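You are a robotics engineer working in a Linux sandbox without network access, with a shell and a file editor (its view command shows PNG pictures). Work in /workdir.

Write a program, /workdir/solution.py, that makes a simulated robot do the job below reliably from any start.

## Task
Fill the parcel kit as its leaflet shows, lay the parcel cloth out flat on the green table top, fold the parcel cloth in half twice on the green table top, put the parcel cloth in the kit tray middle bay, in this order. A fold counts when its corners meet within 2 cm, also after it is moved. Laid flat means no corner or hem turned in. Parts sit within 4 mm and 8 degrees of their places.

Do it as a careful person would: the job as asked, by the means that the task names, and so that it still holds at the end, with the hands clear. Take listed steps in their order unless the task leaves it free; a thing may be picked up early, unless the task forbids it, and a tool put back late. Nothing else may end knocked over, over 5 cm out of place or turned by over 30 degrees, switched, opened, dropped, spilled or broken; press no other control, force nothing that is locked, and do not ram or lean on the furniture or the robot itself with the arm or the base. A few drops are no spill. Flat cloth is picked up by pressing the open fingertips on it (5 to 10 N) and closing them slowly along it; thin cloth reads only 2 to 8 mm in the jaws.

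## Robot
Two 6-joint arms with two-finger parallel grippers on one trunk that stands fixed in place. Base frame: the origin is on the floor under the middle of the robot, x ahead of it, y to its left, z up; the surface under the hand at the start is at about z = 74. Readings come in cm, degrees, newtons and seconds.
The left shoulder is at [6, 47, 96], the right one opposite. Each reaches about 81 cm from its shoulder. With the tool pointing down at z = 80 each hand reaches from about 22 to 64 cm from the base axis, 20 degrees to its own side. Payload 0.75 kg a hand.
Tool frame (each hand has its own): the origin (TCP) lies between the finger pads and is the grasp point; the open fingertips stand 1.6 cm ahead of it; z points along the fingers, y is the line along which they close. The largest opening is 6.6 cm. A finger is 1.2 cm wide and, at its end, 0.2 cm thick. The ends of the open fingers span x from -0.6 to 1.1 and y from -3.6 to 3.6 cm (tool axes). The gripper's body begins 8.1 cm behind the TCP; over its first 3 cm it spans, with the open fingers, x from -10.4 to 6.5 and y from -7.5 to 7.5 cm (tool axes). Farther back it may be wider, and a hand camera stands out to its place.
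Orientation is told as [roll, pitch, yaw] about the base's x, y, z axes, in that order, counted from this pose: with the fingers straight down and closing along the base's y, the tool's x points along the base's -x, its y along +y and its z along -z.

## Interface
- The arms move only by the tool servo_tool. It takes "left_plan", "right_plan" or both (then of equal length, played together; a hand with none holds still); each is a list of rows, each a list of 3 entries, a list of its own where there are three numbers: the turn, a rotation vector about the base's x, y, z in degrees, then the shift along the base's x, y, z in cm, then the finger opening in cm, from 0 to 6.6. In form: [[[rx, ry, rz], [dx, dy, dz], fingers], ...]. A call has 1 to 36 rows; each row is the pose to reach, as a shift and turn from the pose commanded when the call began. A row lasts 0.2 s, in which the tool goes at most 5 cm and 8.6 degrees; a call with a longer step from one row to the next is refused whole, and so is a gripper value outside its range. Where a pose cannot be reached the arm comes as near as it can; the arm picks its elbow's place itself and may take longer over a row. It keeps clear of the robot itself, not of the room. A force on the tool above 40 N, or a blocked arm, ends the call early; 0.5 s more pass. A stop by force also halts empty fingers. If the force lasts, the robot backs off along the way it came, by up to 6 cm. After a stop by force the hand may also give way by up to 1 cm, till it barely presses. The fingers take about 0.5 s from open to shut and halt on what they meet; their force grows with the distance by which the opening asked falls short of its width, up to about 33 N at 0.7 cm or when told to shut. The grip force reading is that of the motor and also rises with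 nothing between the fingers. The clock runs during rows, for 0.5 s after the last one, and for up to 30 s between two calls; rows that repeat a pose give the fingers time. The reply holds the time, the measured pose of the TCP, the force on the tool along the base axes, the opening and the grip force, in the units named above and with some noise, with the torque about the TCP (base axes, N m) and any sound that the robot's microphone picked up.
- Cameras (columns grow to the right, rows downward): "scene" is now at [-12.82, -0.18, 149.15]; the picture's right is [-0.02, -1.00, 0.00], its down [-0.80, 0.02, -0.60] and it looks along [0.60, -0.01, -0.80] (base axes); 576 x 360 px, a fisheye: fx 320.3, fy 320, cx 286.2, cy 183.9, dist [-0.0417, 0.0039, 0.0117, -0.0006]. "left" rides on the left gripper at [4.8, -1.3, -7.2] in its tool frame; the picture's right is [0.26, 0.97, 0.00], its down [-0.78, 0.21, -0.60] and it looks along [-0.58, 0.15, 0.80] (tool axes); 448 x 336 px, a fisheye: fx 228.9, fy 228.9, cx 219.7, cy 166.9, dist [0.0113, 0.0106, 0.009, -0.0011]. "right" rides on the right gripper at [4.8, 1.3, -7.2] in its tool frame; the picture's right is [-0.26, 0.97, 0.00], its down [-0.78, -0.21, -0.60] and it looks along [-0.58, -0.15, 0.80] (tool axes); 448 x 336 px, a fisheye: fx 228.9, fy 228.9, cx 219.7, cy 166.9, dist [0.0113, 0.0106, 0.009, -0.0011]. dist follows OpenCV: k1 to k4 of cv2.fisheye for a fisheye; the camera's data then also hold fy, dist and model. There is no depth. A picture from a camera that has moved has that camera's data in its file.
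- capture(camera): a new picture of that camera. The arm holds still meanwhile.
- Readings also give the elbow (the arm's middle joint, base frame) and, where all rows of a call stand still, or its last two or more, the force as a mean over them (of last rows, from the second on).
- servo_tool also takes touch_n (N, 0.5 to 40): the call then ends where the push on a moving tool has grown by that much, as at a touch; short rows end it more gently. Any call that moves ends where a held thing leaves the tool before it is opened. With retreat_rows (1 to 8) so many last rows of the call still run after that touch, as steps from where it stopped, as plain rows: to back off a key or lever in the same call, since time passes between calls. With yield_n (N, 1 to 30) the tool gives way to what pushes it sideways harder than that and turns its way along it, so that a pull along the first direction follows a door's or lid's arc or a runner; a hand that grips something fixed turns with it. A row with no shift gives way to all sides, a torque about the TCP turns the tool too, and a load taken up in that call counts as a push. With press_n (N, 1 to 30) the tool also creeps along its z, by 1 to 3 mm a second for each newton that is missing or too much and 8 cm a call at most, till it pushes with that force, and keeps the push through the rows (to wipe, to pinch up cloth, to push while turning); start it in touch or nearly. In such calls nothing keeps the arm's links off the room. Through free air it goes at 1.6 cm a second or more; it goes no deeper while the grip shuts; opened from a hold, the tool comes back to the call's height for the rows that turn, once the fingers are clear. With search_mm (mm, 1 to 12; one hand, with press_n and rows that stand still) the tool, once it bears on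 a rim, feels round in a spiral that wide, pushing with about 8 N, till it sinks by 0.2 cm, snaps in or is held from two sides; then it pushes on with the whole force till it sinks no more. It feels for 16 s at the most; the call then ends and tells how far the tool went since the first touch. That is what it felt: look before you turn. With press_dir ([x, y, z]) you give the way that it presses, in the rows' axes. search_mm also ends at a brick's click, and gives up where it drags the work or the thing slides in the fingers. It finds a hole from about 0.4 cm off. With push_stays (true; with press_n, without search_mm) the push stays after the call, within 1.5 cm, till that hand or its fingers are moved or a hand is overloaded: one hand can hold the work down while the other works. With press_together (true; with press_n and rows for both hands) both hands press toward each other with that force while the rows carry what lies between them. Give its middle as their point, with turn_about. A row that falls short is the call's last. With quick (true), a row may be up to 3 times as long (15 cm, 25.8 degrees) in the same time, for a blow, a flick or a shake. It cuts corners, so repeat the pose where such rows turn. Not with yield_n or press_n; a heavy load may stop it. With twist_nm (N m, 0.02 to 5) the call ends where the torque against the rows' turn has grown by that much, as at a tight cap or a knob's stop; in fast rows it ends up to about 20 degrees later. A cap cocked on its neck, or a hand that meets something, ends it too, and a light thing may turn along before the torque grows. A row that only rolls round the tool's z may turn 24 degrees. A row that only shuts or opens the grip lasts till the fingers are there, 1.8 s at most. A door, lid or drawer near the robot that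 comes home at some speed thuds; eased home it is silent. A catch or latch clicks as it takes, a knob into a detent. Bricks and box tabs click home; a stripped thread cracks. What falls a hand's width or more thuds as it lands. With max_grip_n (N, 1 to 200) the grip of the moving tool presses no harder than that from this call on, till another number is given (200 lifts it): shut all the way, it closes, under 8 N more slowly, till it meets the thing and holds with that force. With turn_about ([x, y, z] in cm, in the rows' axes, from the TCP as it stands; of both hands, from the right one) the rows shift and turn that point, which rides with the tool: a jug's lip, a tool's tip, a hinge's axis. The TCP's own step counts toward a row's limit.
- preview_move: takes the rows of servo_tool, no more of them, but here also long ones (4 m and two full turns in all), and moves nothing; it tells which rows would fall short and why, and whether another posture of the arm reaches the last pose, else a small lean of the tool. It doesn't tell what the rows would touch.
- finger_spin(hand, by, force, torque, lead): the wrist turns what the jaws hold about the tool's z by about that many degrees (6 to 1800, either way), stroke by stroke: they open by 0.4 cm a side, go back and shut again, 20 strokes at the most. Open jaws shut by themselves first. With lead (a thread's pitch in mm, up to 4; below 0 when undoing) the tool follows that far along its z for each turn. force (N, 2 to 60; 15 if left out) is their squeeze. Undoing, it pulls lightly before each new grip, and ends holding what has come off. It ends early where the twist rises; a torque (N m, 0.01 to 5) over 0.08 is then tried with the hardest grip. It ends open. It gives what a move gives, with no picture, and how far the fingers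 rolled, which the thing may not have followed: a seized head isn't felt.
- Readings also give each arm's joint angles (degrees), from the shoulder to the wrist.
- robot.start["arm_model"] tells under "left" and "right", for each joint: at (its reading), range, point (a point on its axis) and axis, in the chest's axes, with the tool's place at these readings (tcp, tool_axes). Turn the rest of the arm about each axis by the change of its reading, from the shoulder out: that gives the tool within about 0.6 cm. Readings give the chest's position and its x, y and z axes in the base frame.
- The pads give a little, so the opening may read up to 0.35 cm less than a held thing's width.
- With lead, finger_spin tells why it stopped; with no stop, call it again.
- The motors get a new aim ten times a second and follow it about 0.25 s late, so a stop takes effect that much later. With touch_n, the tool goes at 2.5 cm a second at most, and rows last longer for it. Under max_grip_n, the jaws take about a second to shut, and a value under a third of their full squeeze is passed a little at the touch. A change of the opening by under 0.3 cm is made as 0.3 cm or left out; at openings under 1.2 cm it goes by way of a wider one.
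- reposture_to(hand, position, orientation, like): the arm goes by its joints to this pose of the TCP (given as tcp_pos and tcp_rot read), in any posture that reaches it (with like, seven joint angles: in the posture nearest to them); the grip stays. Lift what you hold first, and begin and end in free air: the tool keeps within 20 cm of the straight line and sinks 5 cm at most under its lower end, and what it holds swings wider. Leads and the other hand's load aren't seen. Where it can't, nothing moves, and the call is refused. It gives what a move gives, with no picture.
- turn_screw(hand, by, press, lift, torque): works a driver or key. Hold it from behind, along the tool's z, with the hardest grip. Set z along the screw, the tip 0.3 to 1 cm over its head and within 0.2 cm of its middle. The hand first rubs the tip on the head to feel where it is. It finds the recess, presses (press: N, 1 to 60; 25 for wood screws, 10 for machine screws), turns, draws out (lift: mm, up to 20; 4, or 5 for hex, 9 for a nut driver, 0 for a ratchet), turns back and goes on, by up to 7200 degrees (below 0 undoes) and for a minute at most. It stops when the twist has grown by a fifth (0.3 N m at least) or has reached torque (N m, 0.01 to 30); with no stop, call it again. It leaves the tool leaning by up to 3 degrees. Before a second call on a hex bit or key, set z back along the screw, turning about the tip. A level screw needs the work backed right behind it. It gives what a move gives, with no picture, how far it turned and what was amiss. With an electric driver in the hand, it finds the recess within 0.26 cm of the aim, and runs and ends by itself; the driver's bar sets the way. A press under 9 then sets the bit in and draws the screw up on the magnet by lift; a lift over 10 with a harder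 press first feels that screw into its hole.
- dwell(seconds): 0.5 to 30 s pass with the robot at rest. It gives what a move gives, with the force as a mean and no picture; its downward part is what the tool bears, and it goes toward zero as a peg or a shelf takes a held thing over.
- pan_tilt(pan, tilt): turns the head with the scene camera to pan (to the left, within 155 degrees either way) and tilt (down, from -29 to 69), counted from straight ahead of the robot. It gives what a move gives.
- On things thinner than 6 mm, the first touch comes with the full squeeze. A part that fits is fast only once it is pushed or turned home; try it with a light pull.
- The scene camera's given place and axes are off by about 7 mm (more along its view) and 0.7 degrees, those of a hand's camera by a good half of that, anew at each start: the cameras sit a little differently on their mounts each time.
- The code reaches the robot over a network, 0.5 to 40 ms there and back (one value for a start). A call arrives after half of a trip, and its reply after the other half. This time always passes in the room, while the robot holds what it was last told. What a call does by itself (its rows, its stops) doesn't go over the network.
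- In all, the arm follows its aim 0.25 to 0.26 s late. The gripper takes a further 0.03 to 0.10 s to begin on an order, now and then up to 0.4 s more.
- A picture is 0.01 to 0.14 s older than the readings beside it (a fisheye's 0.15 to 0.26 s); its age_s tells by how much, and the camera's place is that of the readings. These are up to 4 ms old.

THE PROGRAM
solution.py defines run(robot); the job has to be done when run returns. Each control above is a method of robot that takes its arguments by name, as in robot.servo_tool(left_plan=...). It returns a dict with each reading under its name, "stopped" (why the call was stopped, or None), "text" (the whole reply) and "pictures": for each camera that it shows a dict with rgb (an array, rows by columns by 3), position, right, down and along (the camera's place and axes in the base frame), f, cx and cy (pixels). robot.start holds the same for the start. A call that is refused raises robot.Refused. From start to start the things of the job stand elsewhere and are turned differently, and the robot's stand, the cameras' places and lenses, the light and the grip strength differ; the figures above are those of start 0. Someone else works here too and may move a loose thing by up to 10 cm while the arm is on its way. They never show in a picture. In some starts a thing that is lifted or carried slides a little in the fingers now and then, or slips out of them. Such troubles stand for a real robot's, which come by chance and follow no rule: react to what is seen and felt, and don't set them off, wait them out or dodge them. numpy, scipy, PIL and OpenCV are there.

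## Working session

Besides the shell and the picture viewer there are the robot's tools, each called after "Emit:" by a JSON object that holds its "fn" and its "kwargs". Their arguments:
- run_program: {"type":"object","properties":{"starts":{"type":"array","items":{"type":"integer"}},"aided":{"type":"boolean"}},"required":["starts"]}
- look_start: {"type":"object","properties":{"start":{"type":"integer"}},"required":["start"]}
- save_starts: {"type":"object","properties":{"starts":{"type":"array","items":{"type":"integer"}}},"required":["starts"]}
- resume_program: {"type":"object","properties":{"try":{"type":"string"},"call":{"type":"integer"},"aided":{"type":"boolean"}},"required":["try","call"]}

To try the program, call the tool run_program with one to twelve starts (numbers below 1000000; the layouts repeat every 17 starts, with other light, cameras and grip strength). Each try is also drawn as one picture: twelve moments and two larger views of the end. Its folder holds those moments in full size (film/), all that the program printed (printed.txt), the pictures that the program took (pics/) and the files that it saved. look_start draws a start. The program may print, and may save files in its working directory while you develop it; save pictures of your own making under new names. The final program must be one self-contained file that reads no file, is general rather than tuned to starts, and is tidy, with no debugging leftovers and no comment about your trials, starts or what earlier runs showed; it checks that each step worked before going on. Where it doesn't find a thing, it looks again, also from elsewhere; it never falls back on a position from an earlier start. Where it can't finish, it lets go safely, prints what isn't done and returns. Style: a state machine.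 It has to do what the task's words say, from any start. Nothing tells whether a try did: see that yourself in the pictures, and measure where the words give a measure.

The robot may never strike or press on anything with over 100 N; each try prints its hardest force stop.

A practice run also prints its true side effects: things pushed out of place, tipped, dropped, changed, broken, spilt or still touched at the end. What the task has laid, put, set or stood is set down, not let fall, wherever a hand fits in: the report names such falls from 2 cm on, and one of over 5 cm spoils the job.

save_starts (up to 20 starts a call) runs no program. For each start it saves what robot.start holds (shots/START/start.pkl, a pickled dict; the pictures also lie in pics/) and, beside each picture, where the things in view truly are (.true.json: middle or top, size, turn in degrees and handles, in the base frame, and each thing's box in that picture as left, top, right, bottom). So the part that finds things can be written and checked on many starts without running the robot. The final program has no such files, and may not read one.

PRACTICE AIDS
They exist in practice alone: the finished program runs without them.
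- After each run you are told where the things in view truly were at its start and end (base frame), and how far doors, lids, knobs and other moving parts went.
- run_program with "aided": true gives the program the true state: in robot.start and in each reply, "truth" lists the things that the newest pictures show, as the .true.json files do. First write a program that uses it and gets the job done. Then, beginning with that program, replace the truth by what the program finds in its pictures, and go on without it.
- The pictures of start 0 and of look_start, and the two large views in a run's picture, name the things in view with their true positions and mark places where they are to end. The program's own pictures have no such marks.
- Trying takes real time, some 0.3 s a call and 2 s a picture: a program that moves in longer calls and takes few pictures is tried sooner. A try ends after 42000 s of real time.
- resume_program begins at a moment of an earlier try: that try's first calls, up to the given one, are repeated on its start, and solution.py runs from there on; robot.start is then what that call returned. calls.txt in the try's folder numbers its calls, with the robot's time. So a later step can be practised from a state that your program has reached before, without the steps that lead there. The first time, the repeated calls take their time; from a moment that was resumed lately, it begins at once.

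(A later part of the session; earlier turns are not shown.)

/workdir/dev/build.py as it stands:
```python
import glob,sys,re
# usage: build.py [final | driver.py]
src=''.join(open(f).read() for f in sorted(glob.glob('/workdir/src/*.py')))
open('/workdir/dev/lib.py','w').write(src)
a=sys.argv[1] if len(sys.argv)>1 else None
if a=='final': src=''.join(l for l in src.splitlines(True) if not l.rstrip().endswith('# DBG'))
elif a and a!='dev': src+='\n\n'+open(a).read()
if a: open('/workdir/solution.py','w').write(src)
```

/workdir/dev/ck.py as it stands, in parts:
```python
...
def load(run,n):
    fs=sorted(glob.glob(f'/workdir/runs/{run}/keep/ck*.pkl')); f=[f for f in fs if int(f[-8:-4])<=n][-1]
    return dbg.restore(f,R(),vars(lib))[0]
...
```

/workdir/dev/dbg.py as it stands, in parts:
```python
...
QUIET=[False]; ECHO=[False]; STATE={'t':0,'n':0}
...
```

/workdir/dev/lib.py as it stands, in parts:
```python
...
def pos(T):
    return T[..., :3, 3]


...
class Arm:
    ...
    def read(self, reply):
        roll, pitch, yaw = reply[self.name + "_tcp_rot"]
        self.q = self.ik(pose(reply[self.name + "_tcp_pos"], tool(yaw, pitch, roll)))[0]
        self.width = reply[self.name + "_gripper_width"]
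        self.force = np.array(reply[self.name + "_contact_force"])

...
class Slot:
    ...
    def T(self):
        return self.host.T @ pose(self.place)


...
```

```bash
cd /workdir/runs; grep -E "STATE|plan|set down|spot|RETRY|seated|grip|lose|track|look" 026_start118/log.txt | awk -F'[][ ]' '$2>=135' | cut -c1-230 | head -60; ls 026_start118/dbg | tail -30; cat /workdir/src/e_find.py
```

```text
[136 298] STATE seat CHECKPOINT 136 23.60 -8.86 298.50
[147 314] seated thread reel mine-true [0.2  0.34 0.  ] true [29.7, -30.7, 77.5] yaw -133.0 tilt 0
[147 314] STATE take CHECKPOINT 147 23.57 -30.91 314.00
[147 314] plan gum bottle P(35.51 -15.22 74.01|x 0.0|z 0.000 -0.000 1.000) 0.03 right (P(35.61 -15.05 79.51|x -120.0|z 0.000 0.000 -1.000) seat)
[149 316] track gum bottle 0.67 ((0.71 (35.50 -15.40) 1.00))
[149 316] spot gum bottle P(35.69 -15.29 74.00|x 0.0|z 0.000 0.000 1.000) [ 0.18 -0.06 -0.  ] mine-true [0.39 0.31 0.05] true [35.3, -15.6, 77.9] yaw -76.0 tilt 0
[151 321] grip gum bottle 3.04 3.20 [-2.9 -2.4  3.2]
[152 324] RETRY a move was stopped: stopped in row 6 (right hand): the held thing left the tool; the commanded pose is now the measured one
[152 324] STATE recover CHECKPOINT 152 23.56 -15.43 323.60
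[156 331] STATE take CHECKPOINT 156 23.56 -58.69 331.40
[156 331] plan gum bottle P(42.27 -21.52 74.01|x -0.0|z -0.000 -0.000 1.000) 0.25 right (P(42.47 -21.52 79.51|x 180.0|z 0.000 0.000 -1.000) seat)
[158 337] track gum bottle 0.70 ()
[158 337] RETRY the gum bottle is not where it was
[158 337] STATE recover CHECKPOINT 158 23.57 -21.90 337.10
[161 343] STATE take CHECKPOINT 161 23.57 -58.74 343.40
[161 343] plan gum bottle P(42.02 -21.44 74.00|x 0.0|z 0.000 -0.000 1.000) 0.26 right (P(42.22 -21.44 79.50|x -180.0|z 0.000 0.000 -1.000) seat)
[163 349] track gum bottle 0.70 ()
[163 349] RETRY the gum bottle is not where it was
[163 349] STATE recover CHECKPOINT 163 23.57 -21.87 349.40
[166 356] STATE take CHECKPOINT 166 23.56 -58.74 355.60
[166 356] plan gum bottle P(41.98 -21.41 74.00|x -0.0|z 0.000 -0.000 1.000) 0.26 right (P(42.18 -21.41 79.50|x 180.0|z 0.000 0.000 -1.000) seat)
[168 362] track gum bottle 0.69 ()
[168 362] RETRY the gum bottle is not where it was
[168 362] STATE recover CHECKPOINT 168 23.56 -21.80 361.60
[171 368] STATE take CHECKPOINT 171 23.56 -58.76 367.70
[171 368] plan gum bottle P(41.98 -21.42 74.00|x 0.0|z 0.000 -0.000 1.000) 0.26 right (P(42.18 -21.42 79.50|x -180.0|z 0.000 0.000 -1.000) seat)
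[173 373] track gum bottle 0.71 ()
[173 373] RETRY the gum bottle is not where it was
[173 373] STATE recover CHECKPOINT 173 23.56 -21.83 373.30
[176 380] STATE take CHECKPOINT 176 23.56 -58.77 379.60
[176 380] plan gum bottle P(40.78 -20.93 74.00|x -0.0|z 0.000 -0.000 1.000) 0.27 right (P(40.98 -20.93 79.50|x 180.0|z 0.000 0.000 -1.000) seat)
[178 386] track gum bottle 0.10 ()
[178 386] RETRY the gum bottle is not where it was
[178 386] STATE recover CHECKPOINT 178 23.56 -21.27 385.60
[181 392] STATE take CHECKPOINT 181 23.56 -58.71 391.90
[181 392] plan gum bottle P(41.11 -21.07 74.00|x 0.0|z 0.000 0.000 1.000) 4.33 right (P(41.11 -20.87 79.50|x -90.0|z 0.000 0.000 -1.000) seat)
[183 398] track gum bottle 0.23 ()
[183 398] RETRY the gum bottle is not where it was
[183 398] STATE recover CHECKPOINT 183 23.56 -21.27 398.00
[186 404] STATE give up CHECKPOINT 186 23.56 -58.81 404.50
[186 404] STATE finish CHECKPOINT 186 23.56 -58.81 404.50
0087_inspect.jpg
0093_inspect.jpg
0099_shows.jpg
0101_spot.jpg
0105_inspect.jpg
0107_host.jpg
0107_inspect.jpg
0116_shows.jpg
0119_spot.jpg
0123_inspect.jpg
0125_inspect.jpg
0132_spot.jpg
0136_inspect.jpg
0138_host.jpg
0138_inspect.jpg
0147_shows.jpg
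0149_spot.jpg
0156_recover.jpg
0158_lost.jpg
0161_recover.jpg
0163_lost.jpg
0166_recover.jpg
0168_lost.jpg
0171_recover.jpg
0173_lost.jpg
0176_recover.jpg
0178_lost.jpg
0181_recover.jpg
0183_lost.jpg
0186_recover.jpg
# ---------------------------------------------------------------- finding things

class Finder:
    """Keeps the places of the things up to date."""

    SIGHTS = ((0, 20, 0, 32), (-85, 10, 0, 27), (-45, 35, 22, 30), (0, -12, 0, 26),
              (45, 35, -22, 30), (90, 10, 0, 27), (140, 5, 0, 28))
    LOOKOUTS = ((26, 0), (26, 22), (26, -22), (48, -14), (48, 10), (28, 45), (60, -10), (45, 40), (55, -40), (30, -60))

    def __init__(self, rig):
        self.rig = rig
        self.tray, self.black, self.pink, self.leaflet = map(Thing, (TRAY, BLACK, PINK, LEAFLET))
        self.parts = [Thing(shape) for shape in (REEL, REEL, BOTTLE, BOTTLE, CANDLE, CANDLE, WAX, WAX, SEAL)]
        self.cloth = Thing(None)
        rig.things = [self.tray, self.black, self.pink, self.leaflet, self.cloth] + self.parts
        self.scene = self.trace = self.hint = None
        self.front = 22.0
        self.low, self.high = np.array([18.5, -80.0]), np.array([75.0, 66.0])

    def loose(self, things):
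        return [t for t in things if not t.placed and all(t is not arm.load for arm in self.rig.arms)]

    def lose(self, thing):
        self.trace, thing.T = thing.middle, None

    def overview(self):
        """Looks over the table with the head's camera and notes what has been moved."""
        self.scene = self.rig.picture()
        score, T = LEAFLET.search([self.scene])
        if self.leaflet.T is None or (score > 0.27 and norm(pos(T) - pos(self.leaflet.T)) > 1.5):
            self.leaflet.T = T
        self.find_heap()
        for thing in self.loose([self.tray, self.black, self.pink]):
            self.follow(thing, self.scene)
            if self.tray.T is None:
                raise Retry("the kit tray is not in sight")
        return self.scene

    def follow(self, slab, scene):
        fit = self.find_slab(slab, scene, 12)
        if fit and (slab.T is None or norm((pos(fit.T) - pos(slab.T))[:2]) > 1.5):
            self.lay(slab, fit.T)

    def find_heap(self):
        chart = Chart((18, -55), (74, 42), 0.5)
        values, seen = chart.draw(self.scene, self.scene.share("cloth", "white", "tinted"), TABLE + 1)
        local = apply(inv(self.leaflet.T), on_table(chart.xy))
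        seen &= (local[..., 0] < -1) | (local[..., 1] < -LEAFLET.WIDTH / 2 - 1.5)
        mask = largest(cv2.morphologyEx(np.uint8(seen & (values > 0.4)), cv2.MORPH_OPEN, np.ones((5, 5))), 5)
        if mask.sum() * chart.step ** 2 > 120:
            self.cloth.shape, self.cloth.T = Heap(chart, mask), np.eye(4)

    def find_top(self, views):
        """Notes how far the green top reaches."""
        chart = Chart((17.9, -85), (80, 75), 0.33)
        drawn = [chart.draw(view, view.share("table"), TABLE) for view in views]
        green, seen = sum(values * seen for values, seen in drawn), sum(seen for _, seen in drawn)
        rows, columns = (np.flatnonzero(green.sum(axis) > 0.25 * seen.sum(axis) + 10) for axis in (1, 0))
        if len(rows) and len(columns):
            first, last = chart.place([(rows[0], columns[0]), (rows[-1], columns[-1])])
            self.front = first[0]
            self.low, self.high = np.maximum(self.low, first - 1.5), np.minimum(self.high, last + 1.5)
        log('front', self.front, self.low, self.high)  # DBG

    # ------------------------------------------------------------ the tray and the blocks

    def lay(self, thing, T):
        """Notes the level place of the tray or a block; what sits in it goes along."""
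        top = thing.shape.top + 0.4 * (thing is not self.tray and TRAY.beside(self.tray.T, pos(T)) < 0)
        before, thing.T = thing.T, pose([*pos(T)[:2], top], turn(2, heading(T[:, 0])))
        if thing is self.tray and before is not None:
            for other in self.rig.things:
                if other.placed:
                    other.T = thing.T @ inv(before) @ other.T

    def find_slab(self, thing, view, radius, slack=(0.7, 0.7, 3, 1.5, 1.5, 0.7), reaches=(5, 3, 2, 2), least=None):
        """The best fit near the last known place, or anywhere if there is none."""
        shape, T = thing.shape, thing.T
        if T is None:
            starts = shape.search([view], self.low, self.high, shape.top, np.arange(-90, 90, 4))
        else:
            turns = np.arange(-3, 4) * min(1.0 * radius, 6) + heading(T[:, 0])
            starts = [T] + shape.search([view], pos(T) - radius, pos(T) + radius, T[2, 3], turns, 2)
        fit = max((Fit([view], shape, start, slack, reaches) for start in starts), key=lambda f: f.count)
        log('slab', shape.name, fit.count, fit.quality, fit.T)  # DBG
        least = least or (0.5 if view.arm else 0.25 if shape is TRAY or T is None else 0.6)
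        return fit if fit.quality > least and fit.count > 100 * min(least, 0.5) else None

    def find_block(self, block, view, radius=12):
        """Finds a block again, lying level or resting askew on something; tells whether it did."""
        shape, T = block.shape, block.T
        fits = [self.find_slab(block, view, 1, (0.3, 0.3, 2, 0.5, 0.5, 0.1), least=0.3)]
        if not fits[0] or fits[0].quality < 0.5:
            fits.append(self.find_slab(block, view, radius, (0.3, 0.3, 2, 1.5, 1.5, 0.1), least=0.3))
        fit = max(filter(None, fits), key=lambda f: f.quality, default=None)
        if not fit or fit.quality < 0.62:
            turns = np.arange(-30, 31, 5) + heading(T[:, 0])
            starts = [start @ pose(R=turn(1, tilt)) for z in shape.top + np.array([0.3, 1.6, 3.0])
                      for start in shape.search([view], pos(T) - radius, pos(T) + radius, z, turns, 1) for tilt in (-7, 0, 7)]
            askew = max((Fit([view], shape, start, (3, 3, 3, 1.5, 1.5, 0.8), (8, 5, 3, 2)) for start in starts),
                        key=lambda f: f.count)
            log('askew', askew.count, askew.quality, askew.T)  # DBG
            if askew.count > 35 and askew.quality > (fit.quality + 0.15 if fit else 0.38):
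                fit = askew
        if fit:
            self.lay(block, fit.T)
            if fit.T[2, 2] < np.cos(np.radians(2.5)) or fit.T[2, 3] > block.T[2, 3] + 0.7:
                block.T = fit.T
        return bool(fit)

    def calibrate(self):
        """Looks at the tray and the blocks from many sides, and fits the arms' errors to what is seen."""
        rig, calibration = self.rig, self.rig.calibration
        marks = (self.tray, self.black, self.pink)
        if any(thing.T is None for thing in marks):
            raise Retry("a foam block is not in sight")
        calibration.forget()
        views = [self.scene]

        def note(view):
            for thing in marks:
                if not view.arm or (view.sees(apply(thing.T, thing.shape.lines[:, :3])).mean() > 0.4
                                    and norm(pos(thing.T) - view.eye) < 70):
                    fit = self.find_slab(thing, view, 4, (4, 4, 4, 1.5, 1.5, 1.5), (10, 7, 4, 3, 2)) if view.arm \
                        else self.find_slab(thing, view, 2)
                    if fit:
                        calibration.add(view, thing.shape, fit)

        def sight(goals):
            goals = {arm: goal for arm, goal in goals.items() if goal is not None}
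            rig.go_all(goals)
            for arm in goals:
                views.append(rig.picture(arm))
                note(views[-1])
            calibration.solve()
            for thing in marks:
                thing.T = calibration.marks.get(thing.shape, thing.T)

        note(self.scene)
        for k, (yaw, pitch, roll, distance) in enumerate(self.SIGHTS):
            goals = {}
            for arm in rig.arms:
                near = sorted(marks, key=lambda t: norm(pos(t.T) - arm.shoulder))
                target = pos(near[k % 2 if near[0] is not self.tray else 0].T)
                facing = heading(target - arm.shoulder) + arm.sign * yaw
                goals[arm] = rig.viewpoint(arm, target, distance, facing + np.array([0, -15, 15]),
                                           (pitch, pitch - 12, pitch + 12), (arm.sign * roll,))
            sight(goals)
        for arm, thing in ((rig.right, min(marks[1:], key=lambda t: t.T[1, 3])), (rig.left, self.tray)):
            rig.park(rig.other(arm))
            for side in (-20, 20):
                facing = heading(pos(thing.T) - arm.shoulder) + side
                poses = (rig.viewpoint(arm, pos(thing.T), distance, facing + np.array([0, -10, 10]), (pitch,))
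                         for distance in range(28, 65, 4) for pitch in (-20, -32, -44))
                sight({arm: next((T for T in poses if T is not None), None)})
        log('calibration', calibration.errors[:24].reshape(2, 12), calibration.errors[24:], calibration.misfit.round(1))  # DBG
        log('marks', *[t.T for t in marks])  # DBG
        for arm in rig.arms:
            misfits = [m for m, s in zip(calibration.misfit, calibration.sightings) if s[0].arm is arm]
            if len(misfits) < 6 or np.percentile(misfits, 80) > 8:
                raise Retry(f"the {arm.name} camera's sightings do not agree")
        calibration.forget()
        self.find_top(views)
        return views

    # ------------------------------------------------------------ the small parts

    def free(self, spots, gap, ignore=()):
        points = on_table(spots, 1.0)
        free = ((spots > self.low) & (spots < self.high)).all(1)
        for thing in self.loose([self.black, self.pink] + self.parts) + [self.leaflet]:
            if thing.T is not None and thing not in ignore:
                free &= thing.distance(points) > gap
        return free

    def vacant(self, outlines, thing):
        """Which of these outlines lie on the table, clear of everything but the thing itself."""
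        others = [t for t in self.rig.things if t.T is not None and t is not thing]
        room = np.min([t.distance(on_table(outlines, 1.0)) for t in others] + [TRAY.beside(self.tray.T, outlines)], 0)
        return ((room > 1.5) & (outlines[..., 0] > self.front)).all(-1)

    def candidates(self, thing, views, spots, postures):
        spots = spots[self.free(spots, 0.5, [thing])]
        outside = TRAY.beside(self.tray.T, spots) > 0.3
        middle_bay = (np.abs(apply(inv(self.tray.T), on_table(spots))[:, :2]) < (12, 9)).all(1)
        found = [entry for lying in postures for entry in thing.shape.search(views, spots[outside | middle_bay & lying], lying)]
        return sorted(found, key=lambda entry: -entry[0])

    def refine(self, thing, views, T):
        """Fits a part that rests on the table or in the tray."""
        shape = thing.shape
        if shape.sides == 4 and T[2, 2] > 0.9 and thing.T is not None and thing.standing:
            T = pose(pos(T), thing.T[:3, :3])
        if TRAY.beside(self.tray.T, apply(T, shape.length / 2 * Z)) < 0:
            T = shifted(T, 0.4 * Z)
        spin = 5 if T[2, 2] < 0.9 or shape.sides == 4 else 0.01
        middle = apply(T, shape.length / 2 * Z)
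        depth = unit((middle - views[-1].eye) * (1, 1, 0))
        fits = [Fit(views, shape, shifted(T, by * depth), (0.01, 0.01, spin, 0.3, 0.3, 0.01), (6, 4, 2), pose(middle))
                for by in ((0, -0.7, 0.7) if len(views) == 1 else (0,))]
        thing.T = max(fits, key=lambda fit: fit.count + 3 * (fit is fits[0])).T

    def survey(self, views, postures, least):
        """Seeks the parts whose places are not known; tells whether all are known now."""
        spots = mesh(*(np.arange(a, b, 0.45) for a, b in zip(self.low, self.high)))
        missing = [t for t in self.loose(self.parts) if t.T is None]
        found = []
        for thing in {t.shape: t for t in missing}.values():
            found += [(score, T, thing.shape) for score, T in
                      self.candidates(thing, views, spots, postures or (thing.shape is WAX,))]
        log('survey', [(s.name, round(float(score), 2), pos(T)[:2].round(1).tolist()) for score, T, s in found])  # DBG
        self.hint = None
        for score, T, shape in sorted(found, key=lambda entry: -entry[0]):
            thing = next((t for t in missing if t.shape is shape and t.T is None), None)
            middle = apply(T, shape.length / 2 * Z)[:2]
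            if thing and self.free(middle[None], 0.5 if score > 0.42 else 2.0)[0]:
                if score > least:
                    self.refine(thing, [view for view in views if view.arm] or views, T)
                elif score > 0.25 and self.hint is None:
                    self.hint = middle
        return all(t.T is not None for t in missing)

    def look_around(self, views, postures=None, near=None):
        """Looks from more and more places until every loose part is found."""
        rig = self.rig
        lookouts = ([near[:2]] if near is not None else []) + list(self.LOOKOUTS)
        for k in range(len(lookouts) + 2):
            if self.survey(views, postures, 0.42 if k < 3 else 0.32):
                return True
            spot = self.hint if self.hint is not None and k in (0, 2) or not lookouts else lookouts.pop(0)
            if spot is None:
                break
            arm = min(rig.arms, key=lambda a: norm(a.shoulder[:2] - spot))
            goal = rig.viewpoint(arm, on_table(spot), 30)
            if goal is not None:
                rig.park(rig.other(arm))
                rig.go(arm, goal)
                views = views[-19:] + [rig.picture(arm)]
        return self.survey(views, (False, True), 0.36)

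    def track(self, thing, views, fit=True):
        """Finds a loose part again, near its last place or some way off; tells whether it did."""
        shape, lying = thing.shape, not thing.standing
        here = shape.rate(views, thing.T[None])[0]
        found = self.candidates(thing, views, around(thing.middle, 1.2, 0.2), (lying,)) if fit else []
        if not fit and here > 0.3:
            return True
        if found:
            otherwise = self.candidates(thing, views, around(thing.middle, 2.5, 0.25), (not lying,))
            found = [entry for entry in otherwise if entry[0] > max(0.6, found[0][0] + 0.14)] or found
        if not found or found[0][0] < 0.5:
            wide = self.candidates(thing, views, around(thing.middle, 13, 0.35), (False, True))
            found = [entry for entry in wide if entry[0] > max(0.5, here + 0.3)] or found
        log('track', shape.name, here, [(round(float(s), 2), pos(T)[:2].round(1).tolist(), T[2, 2].round()) for s, T in found])  # DBG
        if not found or found[0][0] < 0.25:
            return False
        self.refine(thing, views, found[0][1])
        return True

    def refresh(self, view):
        """Follows the loose parts that this view shows not to be at their places any more."""
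        for thing in self.loose(self.parts):
            if thing.T is not None:
                value, weight = thing.shape.score(view, pos(thing.T)[None], thing.T[None, :3, 2])
                if weight[0] > 0.6 and value[0] < 0.1:
                    self.track(thing, [view], fit=False)


def largest(mask, closing):
    """The largest patch of a mask, without holes."""
    mask = cv2.morphologyEx(np.uint8(mask), cv2.MORPH_CLOSE, np.ones((closing, closing)))
    outlines = cv2.findContours(mask, cv2.RETR_EXTERNAL, cv2.CHAIN_APPROX_NONE)[0]
    filled = np.zeros_like(mask)
    if outlines:
        cv2.drawContours(filled, [max(outlines, key=cv2.contourArea)], 0, 1, -1)
    return filled > 0
```

```bash
cd /workdir/runs; awk -F'[][ ]' '$2>=152 && $2<=163' 026_start118/log.txt | grep -v slab | cut -c1-260 | head -40; cd /workdir/dev; cat ck.py | head -40; cd ../runs/026_start118/dbg; python3 -c "
from PIL import Image
a=Image.open('0156_recover.jpg');b=Image.open('0158_lost.jpg');print(a.size,b.size)
im=Image.new('RGB',(1400,672));im.paste(a.crop((500,150,1000,650)),(0,0));im.paste(b,(504,0));im.save('/workdir/pics/a.png')"
```

```text
[152 324] stopped stopped in row 6 (right hand): the held thing left the tool; the commanded pose is now the measured one
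[152 324] RETRY a move was stopped: stopped in row 6 (right hand): the held thing left the tool; the commanded pose is now the measured one
[152 324] STATE recover CHECKPOINT 152 23.56 -15.43 323.60
[156 331] survey ((gum bottle 0.46 (41.80 -21.50)) (gum bottle 0.43 (40.30 -20.80)) (gum bottle 0.41 (36.70 -15.80)) (gum bottle 0.38 (44.30 -22.10)) (gum bottle 0.36 (42.20 -17.70)) (gum bottle 0.33 (56.90 56.20)) (gum bottle 0.32 (46.20 -16.30)) (gum bottle 
[156 331] did recover min 18.97
[156 331] STATE take CHECKPOINT 156 23.56 -58.69 331.40
[156 331] plan gum bottle P(42.27 -21.52 74.01|x -0.0|z -0.000 -0.000 1.000) 0.25 right (P(42.47 -21.52 79.51|x 180.0|z 0.000 0.000 -1.000) seat)
[158 337] track gum bottle 0.70 ()
[158 337] RETRY the gum bottle is not where it was
[158 337] STATE recover CHECKPOINT 158 23.57 -21.90 337.10
[161 343] survey ((gum bottle 0.43 (40.30 -20.80)) (gum bottle 0.41 (36.70 -15.80)) (gum bottle 0.37 (41.70 -17.70)) (gum bottle 0.34 (56.90 56.20)) (gum bottle 0.31 (45.80 -16.30)) (gum bottle 0.31 (48.50 2.60)) (gum bottle 0.30 (70.30 57.70)) (gum bottle 0.3
[161 343] did recover min 19.58
[161 343] STATE take CHECKPOINT 161 23.57 -58.74 343.40
[161 343] plan gum bottle P(42.02 -21.44 74.00|x 0.0|z 0.000 -0.000 1.000) 0.26 right (P(42.22 -21.44 79.50|x -180.0|z 0.000 0.000 -1.000) seat)
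[163 349] track gum bottle 0.70 ()
[163 349] RETRY the gum bottle is not where it was
[163 349] STATE recover CHECKPOINT 163 23.57 -21.87 349.40
# load a checkpoint offline: job=load('009_start15',36)
import sys,pickle,json,glob,time; sys.path.insert(0,'/workdir/dev')
import dbg; dbg.QUIET[0]=True
import lib; from lib import *
from PIL import Image
from cam import mont
class R:
    class Refused(Exception): pass
def load(run,n):
    fs=sorted(glob.glob(f'/workdir/runs/{run}/keep/ck*.pkl')); f=[f for f in fs if int(f[-8:-4])<=n][-1]
    return dbg.restore(f,R(),vars(lib))[0]
def shot(job,run,name):
    """the program's picture pics/NAME as a view"""
    p=json.load(open(f'/workdir/runs/{run}/pics/{name}.json')); p['rgb']=np.array(Image.open(f'/workdir/runs/{run}/pics/{name}.png').convert('RGB')); return p
def view_at(run,n,width=6.6,job=None):
    d=f'/workdir/runs/{run}'; caps=[int(l.split()[0]) for l in open(d+'/calls.txt') if ' capture' in l]
    pics=[f.split('/')[-1][:-4] for f in sorted(glob.glob(d+'/pics/*.png')) if '/000_' not in f]
    job=job or load(run,n-1); name=pics[caps.index(n)]; p=shot(job,run,name)
    if 'scene' in name: return job,View(p,job.rig.calibration.scene if job.rig.calibration else camera_pose(p),job.rig.reference)
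    a=getattr(job.rig,name[4:]); m0=job.rig.calibration.mounts[job.rig.arms.index(a)]
    st=pickle.load(open(f'/workdir/shots/{int(run.split("start")[1])}/start.pkl','rb')); a0=Arm(a.name,st)
    off=pos(camera_pose(st['pictures'][a.name]))-pos(a0.fk(a0.q)@m0)
    a.q=a.ik(shifted(camera_pose(p),-off)@inv(m0))[0]
    v=View(p,a.tcp@a.mount,job.rig.reference); v.arm=a; v.hide_fingers(a.tcp,width); return job,v
(1152, 720) (896, 672)
```

View /workdir/pics/a.png

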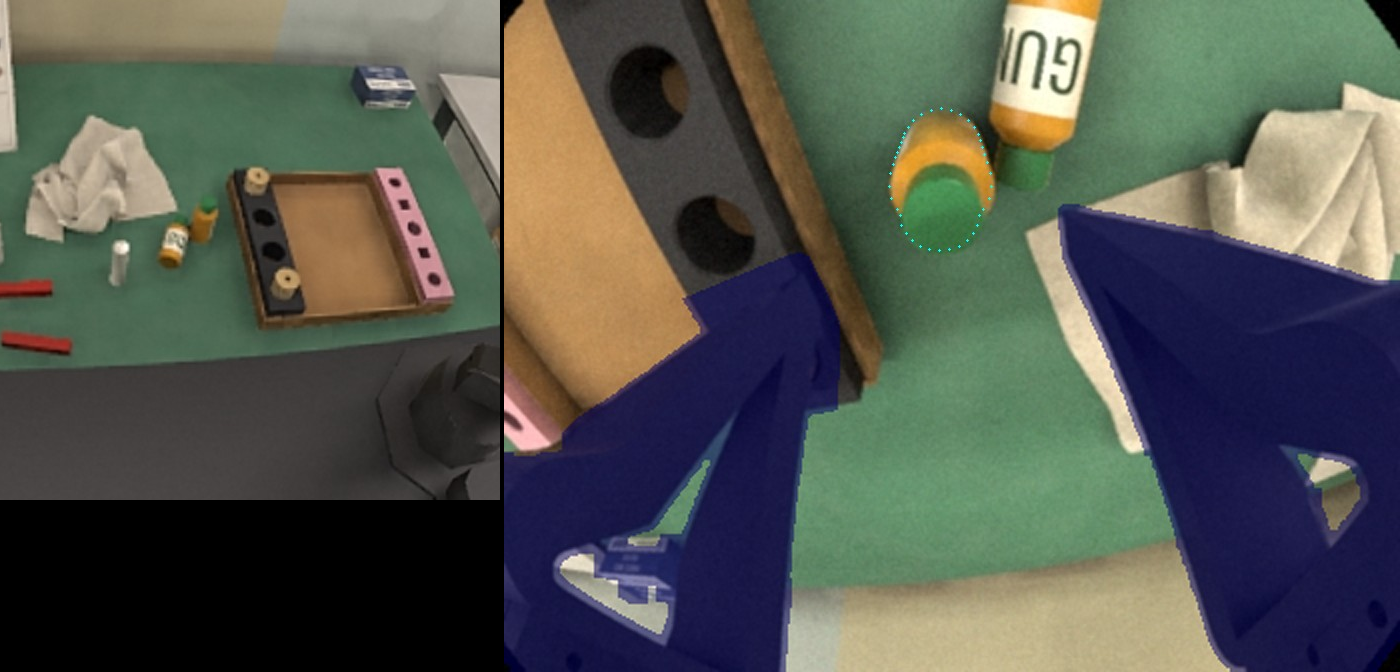

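```bash
cd /workdir; grep -n "class Part" -A135 src/b_vision.py | sed -n 1,150p; ls runs/026_start118/pics | tail -20
```

```text
350:class Part:
351-    """A slim part along z, its origin in its foot, made of convex pieces.
352-
353-    A piece is (materials, [(z, radius), ...]); grip is the height at which it is held;
354-    akin are the materials that it resembles in some light, and label those that its first piece may show.
355-    """
356-
357-    squeeze, give = 14, 0.6
358-
359-    def __init__(self, name, pieces, grip, sides=24, reversible=False, akin=(), label=()):
360-        self.name, self.pieces, self.grip, self.sides, self.reversible = name, pieces, grip, sides, reversible
361-        self.akin, self.label = akin, label
362-        self.profile = np.array([level for _, levels in pieces for level in levels])
363-        self.length, self.radius = self.profile.max(0)
364-        self.materials = tuple({m for materials, _ in pieces for m in materials})
365-        self.width = 2 * np.interp(grip, *self.profile.T)
366-        corners = ring(sides) / np.cos(np.pi / sides) ** (sides == 4)
367-        self.hulls = [np.vstack([r * corners + z * Z for z, r in levels]) for _, levels in pieces]
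368-        self.skin = np.vstack([self.radius * ring(6) + z * Z for z in np.linspace(0, self.length, 5)])
369-
370-    def distance(self, points):
371-        radial = np.abs(points[..., :2]).max(-1) if self.sides == 4 else norm(points[..., :2])
372-        return box_distance(np.stack([radial, points[..., 2] - self.length / 2], -1), (self.radius, self.length / 2))
373-
374-    def likeness(self, view):
375-        return view.share(*self.materials, *self.label) + 0.45 * view.share(*self.akin)
376-
377-    def edges(self, T, eye):
378-        """Points on the outline and on square ends as seen from eye, with the directions along and across them."""
379-        ray = unit(apply(T, self.length / 2 * Z) - eye)
380-        across = unit(np.cross(ray, X if abs(ray[0]) < 0.8 else Y))
381-        axes = np.array([across, np.cross(ray, across), ray]).T
382-
383-        def flat(points):
384-            local = (points - eye) @ axes
385-            return local[:, :2] / np.maximum(local[:, 2:], 0.5)
386-
387-        corners = [apply(T, hull) for hull in self.hulls]
388-        corners = [c[cv2.convexHull(np.float32(1000 * flat(c)), returnPoints=False).ravel()] for c in corners]
389-        points, along, outward = [], [], []
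390-        for own in corners:
391-            sides = np.roll(own, -1, 0) - own
392-            counts = np.maximum(norm(np.cross(sides, unit(own - eye))) / 0.22, 1).astype(int)
393-            index = np.repeat(np.arange(len(own)), counts)
394-            share = (np.arange(len(index)) - (np.cumsum(counts) - counts)[index] + 0.5) / counts[index]
395-            p = own[index] + share[:, None] * sides[index]
396-            n = unit(np.cross(sides[index], p - eye))
397-            n *= np.sign(((p - own.mean(0)) * n).sum(1))[:, None]
398-            free = np.ones(len(p), bool)
399-            for other in corners:
400-                if other is not own:
401-                    polygon = flat(other)
402-                    side = np.roll(polygon, -1, 0) - polygon
403-                    offset = flat(p + 0.1 * n)[:, None] - polygon
404-                    cross = side[:, 0] * offset[..., 1] - side[:, 1] * offset[..., 0]
405-                    free &= (cross > 0).any(1) & (cross < 0).any(1)
406-            points.append(p[free])
407-            along.append(unit(sides[index])[free])
408-            outward.append(n[free])
409-        for end, side in itertools.product((0, 1), (X, Y, -X, -Y) * (self.sides == 4)):
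410-            middle = apply(T, self.radius * side + end * self.length * Z)
411-            normal, line = T[:3, :3] @ side, T[:3, :3] @ np.cross(Z, side)
412-            if min(unit(eye - middle) @ normal, unit(eye - middle) @ T[:3, 2] * (2 * end - 1)) > 0.2:
413-                points.append(middle + np.linspace(-0.8, 0.8, 7)[:, None] * self.radius * line)
414-                along.append([line] * 7)
415-                outward.append([normal] * 7)
416-        return np.vstack(points), np.vstack(along), np.vstack(outward)
417-
418-    def respond(self, view, T, profile, width):
419-        """How much each place along each profile looks like this part's outline."""
420-        own = self.likeness(view)
421-        inside = (profile(-3, own) + profile(-5, own) + profile(-7, own)) / 3
422-        outside = (profile(3, own) + profile(5, own) + profile(7, own)) / 3
423-        near, far = profile(-1) + profile(-2), profile(1) + profile(2)
424-        step = norm(near - far) / ((near + far).mean(-1) / 2 + 30)
425-        return np.sqrt(np.clip(inside + 0.05, 0, 0.7) * (1 - 0.8 * outside) * step / 0.03)
426-
427-    def score(self, view, feet, axes):
428-        """For many placements: colour evidence for the part (about -1 to 1), and how much of it is in view."""
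429-        rays = unit(feet + axes * self.length / 2 - view.eye)
430-        side = unit(np.cross(axes, rays) + 1e-4 * X)
431-        up = np.cross(rays, side)
432-        slant = np.abs((axes * rays).sum(-1))[:, None]
433-        rim = np.maximum(0.35, 2.2 * norm(feet - view.eye)[:, None] / view.lens[0])
434-        inner, outer = [], []
435-        for (materials, levels), z in itertools.product(self.pieces, np.linspace(0.04, 0.96, 9) * self.length):
436-            if levels[0][0] <= z < levels[-1][0]:
437-                r = np.interp(z, *np.array(levels).T)
438-                middle = feet + z * axes
439-                inner += [(materials, middle + s * r * side) for s in (-0.55, 0, 0.55)]
440-                outer += [middle + s * (self.radius + rim) * side for s in (-1, 1)]
441-        for z, s in ((0, -1), (self.length, 1)):
442-            outer += [feet + z * axes + s * (self.radius * slant + rim) * up + k * self.radius * side
443-                      for k in (-0.6, -0.2, 0.2, 0.6)]
444-        points, outer = np.array([p for _, p in inner]), np.array(outer)
445-        pixels, seen, seen_outside, values = view.pixel(points), view.sees(points), view.sees(outer), []
446-        for label, own in {(): view.share(*self.materials), self.label: self.likeness(view)}.items():
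447-            inside = sample(own, pixels)
448-            for k, (materials, _) in enumerate(self.pieces if len(self.pieces) > 1 else ()):
449-                rows = [m == materials for m, _ in inner]
450-                inside[rows] = (inside[rows] + sample(view.share(*materials, *label * (k == 0)), pixels[rows])) / 2
451-            outside = (sample(own, view.pixel(outer)) * seen_outside).sum(0) / np.maximum(seen_outside.sum(0), 1)
452-            values.append((inside * seen).sum(0) / np.maximum(seen.sum(0), 1) - outside)
453-        return np.max(values, 0), np.minimum(seen.mean(0), seen_outside.mean(0)) ** 2
454-
455-    def lying(self, xy, yaw):
456-        R = turn(2, yaw) @ turn(1, 90)
457-        return pose(on_table(xy, self.profile[0, 1]) - self.length / 2 * R[..., 2], R)
458-
459-    def rate(self, views, poses):
460-        values, weights = np.array([self.score(view, pos(poses), poses[:, :3, 2]) for view in views]).swapaxes(0, 1)
461-        return (values * weights).sum(0) / (weights.sum(0) + 0.15)
462-
463-    def search(self, views, spots, lying, count=4):
464-        """The likeliest (score, pose) on the table at these spots, standing or lying."""
465-        height = self.radius if lying else 0.55 * self.length
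466-        middles = on_table(spots, height)
467-        votes = [(sample(view.share(*self.materials, *self.label), view.pixel(middles)) - 0.3) * view.sees(middles)
468-                 for view in views]
469-        spots = spots[np.sum(votes, 0) > 0]
470-        if not len(spots):
471-            return []
472-        if lying:
473-            spots = spots[::1 + len(spots) // 700]
474-            yaws = np.arange(0, 180 if self.reversible else 360, 10)
475-            poses = self.lying(np.repeat(spots, len(yaws), 0), np.tile(yaws, len(spots)))
476-        else:
477-            poses = pose(on_table(spots))
478-        scores = self.rate(views, poses)
479-        middles = pos(poses) + self.length / 2 * poses[:, :3, 2]
480-        best = []
481-        while len(best) < count and scores.max() > 0.15:
482-            k = scores.argmax()
483-            best.append((scores[k], poses[k]))
484-            scores[norm(middles - middles[k]) < (1.8 if lying else 2.5)] = 0
485-        return best
193_right.json
193_right.png
196_scene.json
196_scene.png
198_right.json
198_right.png
201_scene.json
201_scene.png
203_right.json
203_right.png
206_scene.json
206_scene.png
208_right.json
208_right.png
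211_scene.json
211_scene.png
213_right.json
213_right.png
216_scene.json
216_scene.png
```

```bash
cd /workdir; python3 dev/build.py dev >/dev/null; cd dev; cat > t67.py <<'E'
from ck import *
dbg.QUIET[0]=False; dbg.ECHO[0]=True
for n in (147,152,156,158,161):
    job=load('026_start118',n)
    print(n,[(None if t.T is None else (pos(t.T).round(1).tolist(),t.T[2,2].round(2))) for t in job.finder.parts[2:4]],job.finder.trace)
print(open('/workdir/runs/026_start118/calls.txt').read().split('\n')[150:160])
E
python3 t67.py; grep -n "gum bottle" /workdir/runs/026_start118/log.txt | head -8 | cut -c1-250; grep "^\[156" /workdir/runs/026_start118/log.txt | grep survey
```

```text
147 [([42.3, -21.5, 74.0], np.float64(1.0)), ([35.5, -15.2, 74.0], np.float64(1.0))] None
152 [([42.3, -21.5, 74.0], np.float64(1.0)), ([35.7, -15.3, 74.0], np.float64(1.0))] None
156 [([42.3, -21.5, 74.0], np.float64(1.0)), ([41.0, -21.0, 75.6], np.float64(0.0))] [ 35.75 -15.19  82.91]
158 [None, ([41.0, -21.0, 75.6], np.float64(0.0))] [ 42.27 -21.52  77.96]
161 [([42.0, -21.4, 74.0], np.float64(1.0)), ([41.0, -21.0, 75.6], np.float64(0.0))] [ 42.27 -21.52  77.96]
['151 321.3 s servo_tool', '152 323.6 s servo_tool', '153 324.9 s servo_tool', '154 326.6 s servo_tool', '155 331.4 s servo_tool', '156 331.4 s capture', '157 337.1 s servo_tool', '158 337.1 s capture', '159 339.0 s servo_tool', '160 343.4 s servo_tool']
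44:[35 72] survey ((thread reel 0.86 (29.00 -18.50)) (thread reel 0.80 (51.50 12.50)) (thread reel 0.26 (29.00 -21.20)) (thread reel 0.17 (29.50 -15.80)) (gum bottle 0.77 (42.10 -21.20)) (gum bottle 0.65 (35.80 -15.40)) (gum bottle 0.29 (39.40 8.00))
47:[35 72] gum bottle P(42.27 -21.52 74.01|x -0.0|z -0.000 -0.000 1.000) mine-true [0.17 0.28 0.06] true [42.1, -21.8, 77.9] yaw 29.0 tilt 0
48:[35 72] gum bottle P(35.51 -15.22 74.01|x 0.0|z 0.000 -0.000 1.000) mine-true [0.21 0.38 0.06] true [35.3, -15.6, 77.9] yaw -76.0 tilt 0
172:[147 314] plan gum bottle P(35.51 -15.22 74.01|x 0.0|z 0.000 -0.000 1.000) 0.03 right (P(35.61 -15.05 79.51|x -120.0|z 0.000 0.000 -1.000) seat)
173:[149 316] track gum bottle 0.67 ((0.71 (35.50 -15.40) 1.00))
174:[149 316] spot gum bottle P(35.69 -15.29 74.00|x 0.0|z 0.000 0.000 1.000) [ 0.18 -0.06 -0.  ] mine-true [0.39 0.31 0.05] true [35.3, -15.6, 77.9] yaw -76.0 tilt 0
175:[151 321] grip gum bottle 3.04 3.20 [-2.9 -2.4  3.2]
180:[156 331] survey ((gum bottle 0.46 (41.80 -21.50)) (gum bottle 0.43 (40.30 -20.80)) (gum bottle 0.41 (36.70 -15.80)) (gum bottle 0.38 (44.30 -22.10)) (gum bottle 0.36 (42.20 -17.70)) (gum bottle 0.33 (56.90 56.20)) (gum bottle 0.32 (46.20 -16.30)
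[156 331] survey ((gum bottle 0.46 (41.80 -21.50)) (gum bottle 0.43 (40.30 -20.80)) (gum bottle 0.41 (36.70 -15.80)) (gum bottle 0.38 (44.30 -22.10)) (gum bottle 0.36 (42.20 -17.70)) (gum bottle 0.33 (56.90 56.20)) (gum bottle 0.32 (46.20 -16.30)) (gum bottle 0.31 (69.80 57.70)))
```

```bash
cd /workdir; cat src/d_rig.py | sed -n 1,235p; grep -n "wax stick P" runs/026_start113/log.txt | head -3 | cut -c1-200
```

```text
# ---------------------------------------------------------------- the robot in its room

class Thing:
    """Something on the table or in a hand; T is None while its place is not known."""

    def __init__(self, shape, T=None):
        self.shape, self.T, self.placed = shape, T, False
        self.handled = 0

    def distance(self, points):
        return self.shape.distance(apply(inv(self.T), points))

    @property
    def middle(self):
        return apply(self.T, self.shape.length / 2 * Z) if isinstance(self.shape, Part) else pos(self.T)

    @property
    def top(self):
        return TABLE + (27 if self.shape is LEAFLET else 10)

    @property
    def standing(self):
        return self.T[2, 2] > 0.9


class Rig:
    """Moves the arms clear of what is known to stand about, and takes pictures."""

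    def __init__(self, robot):
        self.robot = robot
        self.arms = self.left, self.right = [Arm(name, robot.start) for name in ("left", "right")]
        self.things = []
        self.calibration = self.reference = None

    def other(self, arm):
        return self.left if arm is self.right else self.right

    def call(self, name, **arguments):
        try:
            reply = getattr(self.robot, name)(**arguments)
        except self.robot.Refused as refusal:
            raise Retry(f"{name} was refused: {refusal}")
        dbg.STATE['n'] += 1; dbg.STATE['t'] = reply.get('time', dbg.STATE['t']); dbg.STATE['truth'] = reply.get('truth') or dbg.STATE.get('truth')  # DBG
        if reply.get('stopped'): log('stopped', reply['stopped'][:110])  # DBG
        if "left_tcp_pos" in reply:
            for arm in self.arms:
                arm.read(reply)
                if reply.get("stopped"):
                    arm.resync()
        dbg.trace(self, name)  # DBG
        return reply

    # ------------------------------------------------------------ moving

    def follow(self, paths, free=True, openings=None, cloth=None, **options):
        """Plays joint paths together, the fingers going evenly to any openings; free: nothing is to be touched.

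        With cloth ("held" or "pressed") the move goes on after a finger has lost touch with it.
        """
        count = max(len(path) for path in paths.values()) + 1
        grips = {arm: np.full(count, arm.grip) for arm in paths}
        for arm, opening in (openings or {}).items():
            arm.grip = opening
            grips[arm] = np.interp(np.arange(count), (-1, count - 2), (arm.width, opening)).clip(0, OPEN)
        paths = {arm: np.vstack([path] + [path[-1]] * (count - len(path))) for arm, path in paths.items()}
        plans = {arm: arm.commands(path) for arm, path in paths.items()}
        starts, done, shortfalls = {arm: arm.joints for arm in paths}, 0, 0
        while done < count:
            rows = {arm: self.rows(arm, poses[done:done + 36], grips[arm][done:]) for arm, poses in plans.items()}
            length = min(len(r) for r in rows.values())
            reply = self.call("servo_tool", **{arm.name + "_plan": r[:length] for arm, r in rows.items()}, **options)
            slip = cloth and re.search(r"row (\d+).*left the tool", reply["stopped"] or "")
            if slip:
                for arm in paths if cloth == "pressed" else ():
                    arm.command = arm.fk(arm.q)
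                done += max(1, min(int(slip[1]), length - 1))
                continue
            if reply["stopped"]:
                return reply["stopped"]
            for arm, r in rows.items():
                spin, shift, _ = r[length - 1]
                arm.command = pose(pos(arm.command) + shift, rot(spin) @ arm.command[:3, :3])
            if any(norm(pos(arm.command) - pos(arm.fk(arm.q))) > 5 for arm in paths):
                for arm in paths:
                    arm.resync()
                shortfalls += 1
                log('short', done, length, count, [arm.tcp for arm in paths])  # DBG
                if not cloth or shortfalls > 8:
                    return "the arm fell short"
                gaps = sum(norm(pos(poses[done:done + length]) - pos(arm.command)) for arm, poses in plans.items())
                length = min(gaps.argmin() + 2, count - done - 1)
            done += length
        for arm, path in paths.items():
            if free:
                arm.learn(path[-1] - (path[-4] if count > 3 else starts[arm]))
        return None

    @staticmethod
    def rows(arm, poses, grips):
        """Servo rows to as many of these poses as one call can take."""
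        rows, last = [], np.zeros(6)
        for T, grip in zip(poses, grips):
            row = np.r_[rotvec(T[:3, :3] @ arm.command[:3, :3].T), pos(T) - pos(arm.command)]
            excess = max(norm(row[:3] - last[:3]) / 8.4, norm(row[3:] - last[3:]) / 4.9)
            if excess > 1 and rows:
                break
            last = row / max(excess, 1)
            rows.append([last[:3].tolist(), last[3:].tolist(), float(grip)])
        return rows

    def must(self, paths, **options):
        stopped = self.follow(paths, **options)
        if stopped:
            raise Retry(f"a move was stopped: {stopped}")

    def slide(self, arm, *poses, step=3.0, **options):
        """Moves the tool straight through these poses."""
        self.must({arm: self.way(arm, poses, step)}, **options)

    @staticmethod
    def way(arm, poses, step):
        path = np.vstack([arm.line(A, B, step) for A, B in zip([arm.tcp, *poses], poses)])
        if np.abs(np.diff(np.vstack([arm.joints, path]), axis=0)).max() > 40:
            raise Retry(f"the {arm.name} arm cannot go that way")
        return path

    def glide(self, stops, step=2.0, force=0, **options):
        """Moves the tools in step with each other, each straight through its list of poses, pressing down with any force."""
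        stops = {arm: [arm.tcp, *poses] for arm, poses in stops.items()}
        legs = {arm: [(A, pos(B) - pos(A), rotvec(B[:3, :3] @ A[:3, :3].T)) for A, B in zip(poses, poses[1:])]
                for arm, poses in stops.items()}
        rows = np.max([[max(norm(shift) / step, norm(spin) / 6, 1e-3) for _, shift, spin in own]
                       for own in legs.values()], 0)
        ends = np.r_[0, np.cumsum(rows)]
        moments = np.interp(eased(ends[-1]) * ends[-1], ends, np.arange(len(ends)))
        paths = {}
        for arm, own in legs.items():
            index = np.minimum(moments.astype(int), len(own) - 1)
            poses = [pose(pos(own[k][0]) + s * own[k][1], rot(s * own[k][2]) @ own[k][0][:3, :3])
                     for k, s in zip(index, moments - index)]
            paths[arm] = arm.ik(np.array(poses))[0]
            if np.abs(np.diff(np.vstack([arm.joints, paths[arm]]), axis=0)).max() > 40:
                raise Retry(f"the {arm.name} arm cannot go that way")
            if force:
                paths[arm] = np.array([arm.pressing(q, force) for q in paths[arm]])
        self.must(paths, **options)

    def settle(self, arm, T, point=(0, 0, 0), within=0.06):
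        """Corrects the last bit, until this point of the tool is over its place at T."""
        for _ in range(4):
            miss = apply(arm.tcp, point) - apply(T, point)
            log('settle', miss) if VERBOSE else 0  # DBG
            if norm(miss * (1, 1, 0.3)) < within:
                return
            self.must({arm: arm.ik(T)[0][None]})

    def fingers(self, openings, force=200, step=OPEN):
        """Opens or shuts the fingers by so many cm a row; tells whether nothing stopped them."""
        for attempt in range(3):
            count = int(np.ceil(max(abs(opening - arm.width) for arm, opening in openings.items()) / step))
            plans = {}
            for arm, opening in openings.items():
                arm.grip = float(np.clip(opening, 0, OPEN))
                widths = np.r_[np.linspace(min(arm.width, OPEN), arm.grip, count + 1)[1:], arm.grip].clip(0)
                plans[arm.name + "_plan"] = [[[0, 0, 0], [0, 0, 0], width] for width in widths.tolist()]
            if not self.call("servo_tool", max_grip_n=force, **plans)["stopped"]:
                return attempt == 0
        raise Retry("the fingers keep being stopped")

    # ------------------------------------------------------------ keeping clear

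    def clearance(self, arm, poses, opening=None, ignore=(), alone=False, loaded=False):
        """For each tool pose, the arm's least distance from the things, the stand and the other arm."""
        centres, radii = arm.balls(poses, max(arm.width, arm.grip) if opening is None else opening)
        allowance = 2.0 * (radii == 0)
        if loaded and arm.load:
            skin = arm.load.shape.skin
            centres = np.concatenate([centres, apply(poses @ arm.held, skin)], -2)
            radii, allowance = (np.r_[values, np.zeros(len(skin))] for values in (radii, allowance))
        above = (centres[..., 2] - radii - TABLE + allowance).min(-1)
        gaps = box_distance(centres - np.mean(STAND, 0), (STAND[1] - STAND[0]) / 2)
        carried = [a.load for a in self.arms]
        for thing in self.things:
            if thing.T is not None and thing not in ignore and thing not in carried:
                near = centres[..., 2] - radii < thing.top + 4
                gaps[near] = np.minimum(gaps[near], thing.distance(centres[near]))
        least = np.minimum((gaps - radii).min(-1), above)
        other = self.other(arm)
        if not alone and norm(pos(other.tcp) - pos(other.park)) > 8:
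            least = np.minimum(least, apart((centres, radii), other.balls(other.tcp, other.width)))
        return least

    def effort(self, arm, poses, starts, opening, ignore):
        """What it costs to bring the tool from starts to poses; infinite where it cannot."""
        (q, margin), (q_start, margin_start) = arm.ik(poses), arm.ik(starts)
        margin = np.minimum(margin, margin_start)
        able = (margin > 1) & (np.abs(q - q_start).max(-1) < 60)
        gaps = np.full(len(poses), np.inf)
        for share in (0,) if starts is poses else (0, 0.25, 1):
            if able.any():
                ways = shifted(poses[able], share * (pos(starts) - pos(poses))[able])
                gaps[able] = np.minimum(gaps[able], self.clearance(arm, ways, opening, ignore, alone=True))
                able &= gaps > 0.05
        return np.where(able, 1.2 * np.maximum(0, 1.8 - gaps) ** 2 + np.maximum(0, 1 - margin / 10)
                        + np.abs(q[:, 5] - arm.joints[5]) / 250, np.inf)

    def route(self, arm, goal, ignore=()):
        """A joint path to the goal that keeps clear of everything."""
        here, end = arm.tcp, arm.ik(goal)[0]
        ends = self.clearance(arm, np.array([here, goal]), ignore=ignore, loaded=True)

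        def raised(T, height):
            inward = np.arange(0, 13, 2)[:, None] * unit((arm.shoulder - pos(T)) * (1, 1, 0))
            poses = shifted(T, (max(0, height - T[2, 3]) * Z + inward) * (height > T[2, 3]))
            return poses[(arm.ik(poses)[1] > -1).argmax()]

        def ways():
            yield arm.sweep(arm.joints, end)
            middles = [None] + [arm.ik(pose(arm.shoulder + turn(2, yaw) @ (out, 0, up), tool(yaw)))[0]
                                for out, up in ((28, 8), (22, 14)) for yaw in
                                heading(pos(np.array([here, goal])) - arm.shoulder)]
            for middle, height in itertools.product(middles, (89, 94, 99, 104, 110)):
                A, B = raised(here, height), raised(goal, height)
                stops, margins = arm.ik(np.array([A, B]))
                if margins.min() > -2:
                    stops = stops if middle is None else [stops[0], middle, stops[1]]
                    yield np.vstack([arm.line(here, A)] * int(A[2, 3] > here[2, 3])
                                    + [arm.sweep(a, b) for a, b in zip(stops, stops[1:])]
                                    + [arm.line(B, goal)] * int(B[2, 3] > goal[2, 3]))

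        best = (-np.inf, None)
        for path in ways():
            fine = np.vstack([path, (path + np.vstack([arm.joints, path[:-1]])) / 2])
            poses = arm.fk(fine)
            wanted = np.minimum(3.0, np.min([gap + 0.12 * norm(pos(poses) - pos(T))
51:[35 72] wax stick P(19.96 -1.04 74.79|x 78.9|z 0.301 0.953 0.000) mine-true [-0.48  0.15 -0.01] true [21.8, 3.1, 74.8] yaw -106.0 tilt 90
52:[35 72] wax stick P(25.96 -8.19 74.80|x -90.0|z 0.242 0.970 -0.000) mine-true [-0.45  0.28  0.  ] true [27.5, -4.1, 74.8] yaw -104.0 tilt 90
364:[306 562] plan wax stick P(18.18 -12.32 74.80|x 3.6|z 0.240 0.971 0.000) 8.79 left (P(20.67 -5.69 76.64|x 92.0|z -0.461 -0.477 -0.748) set down)
```

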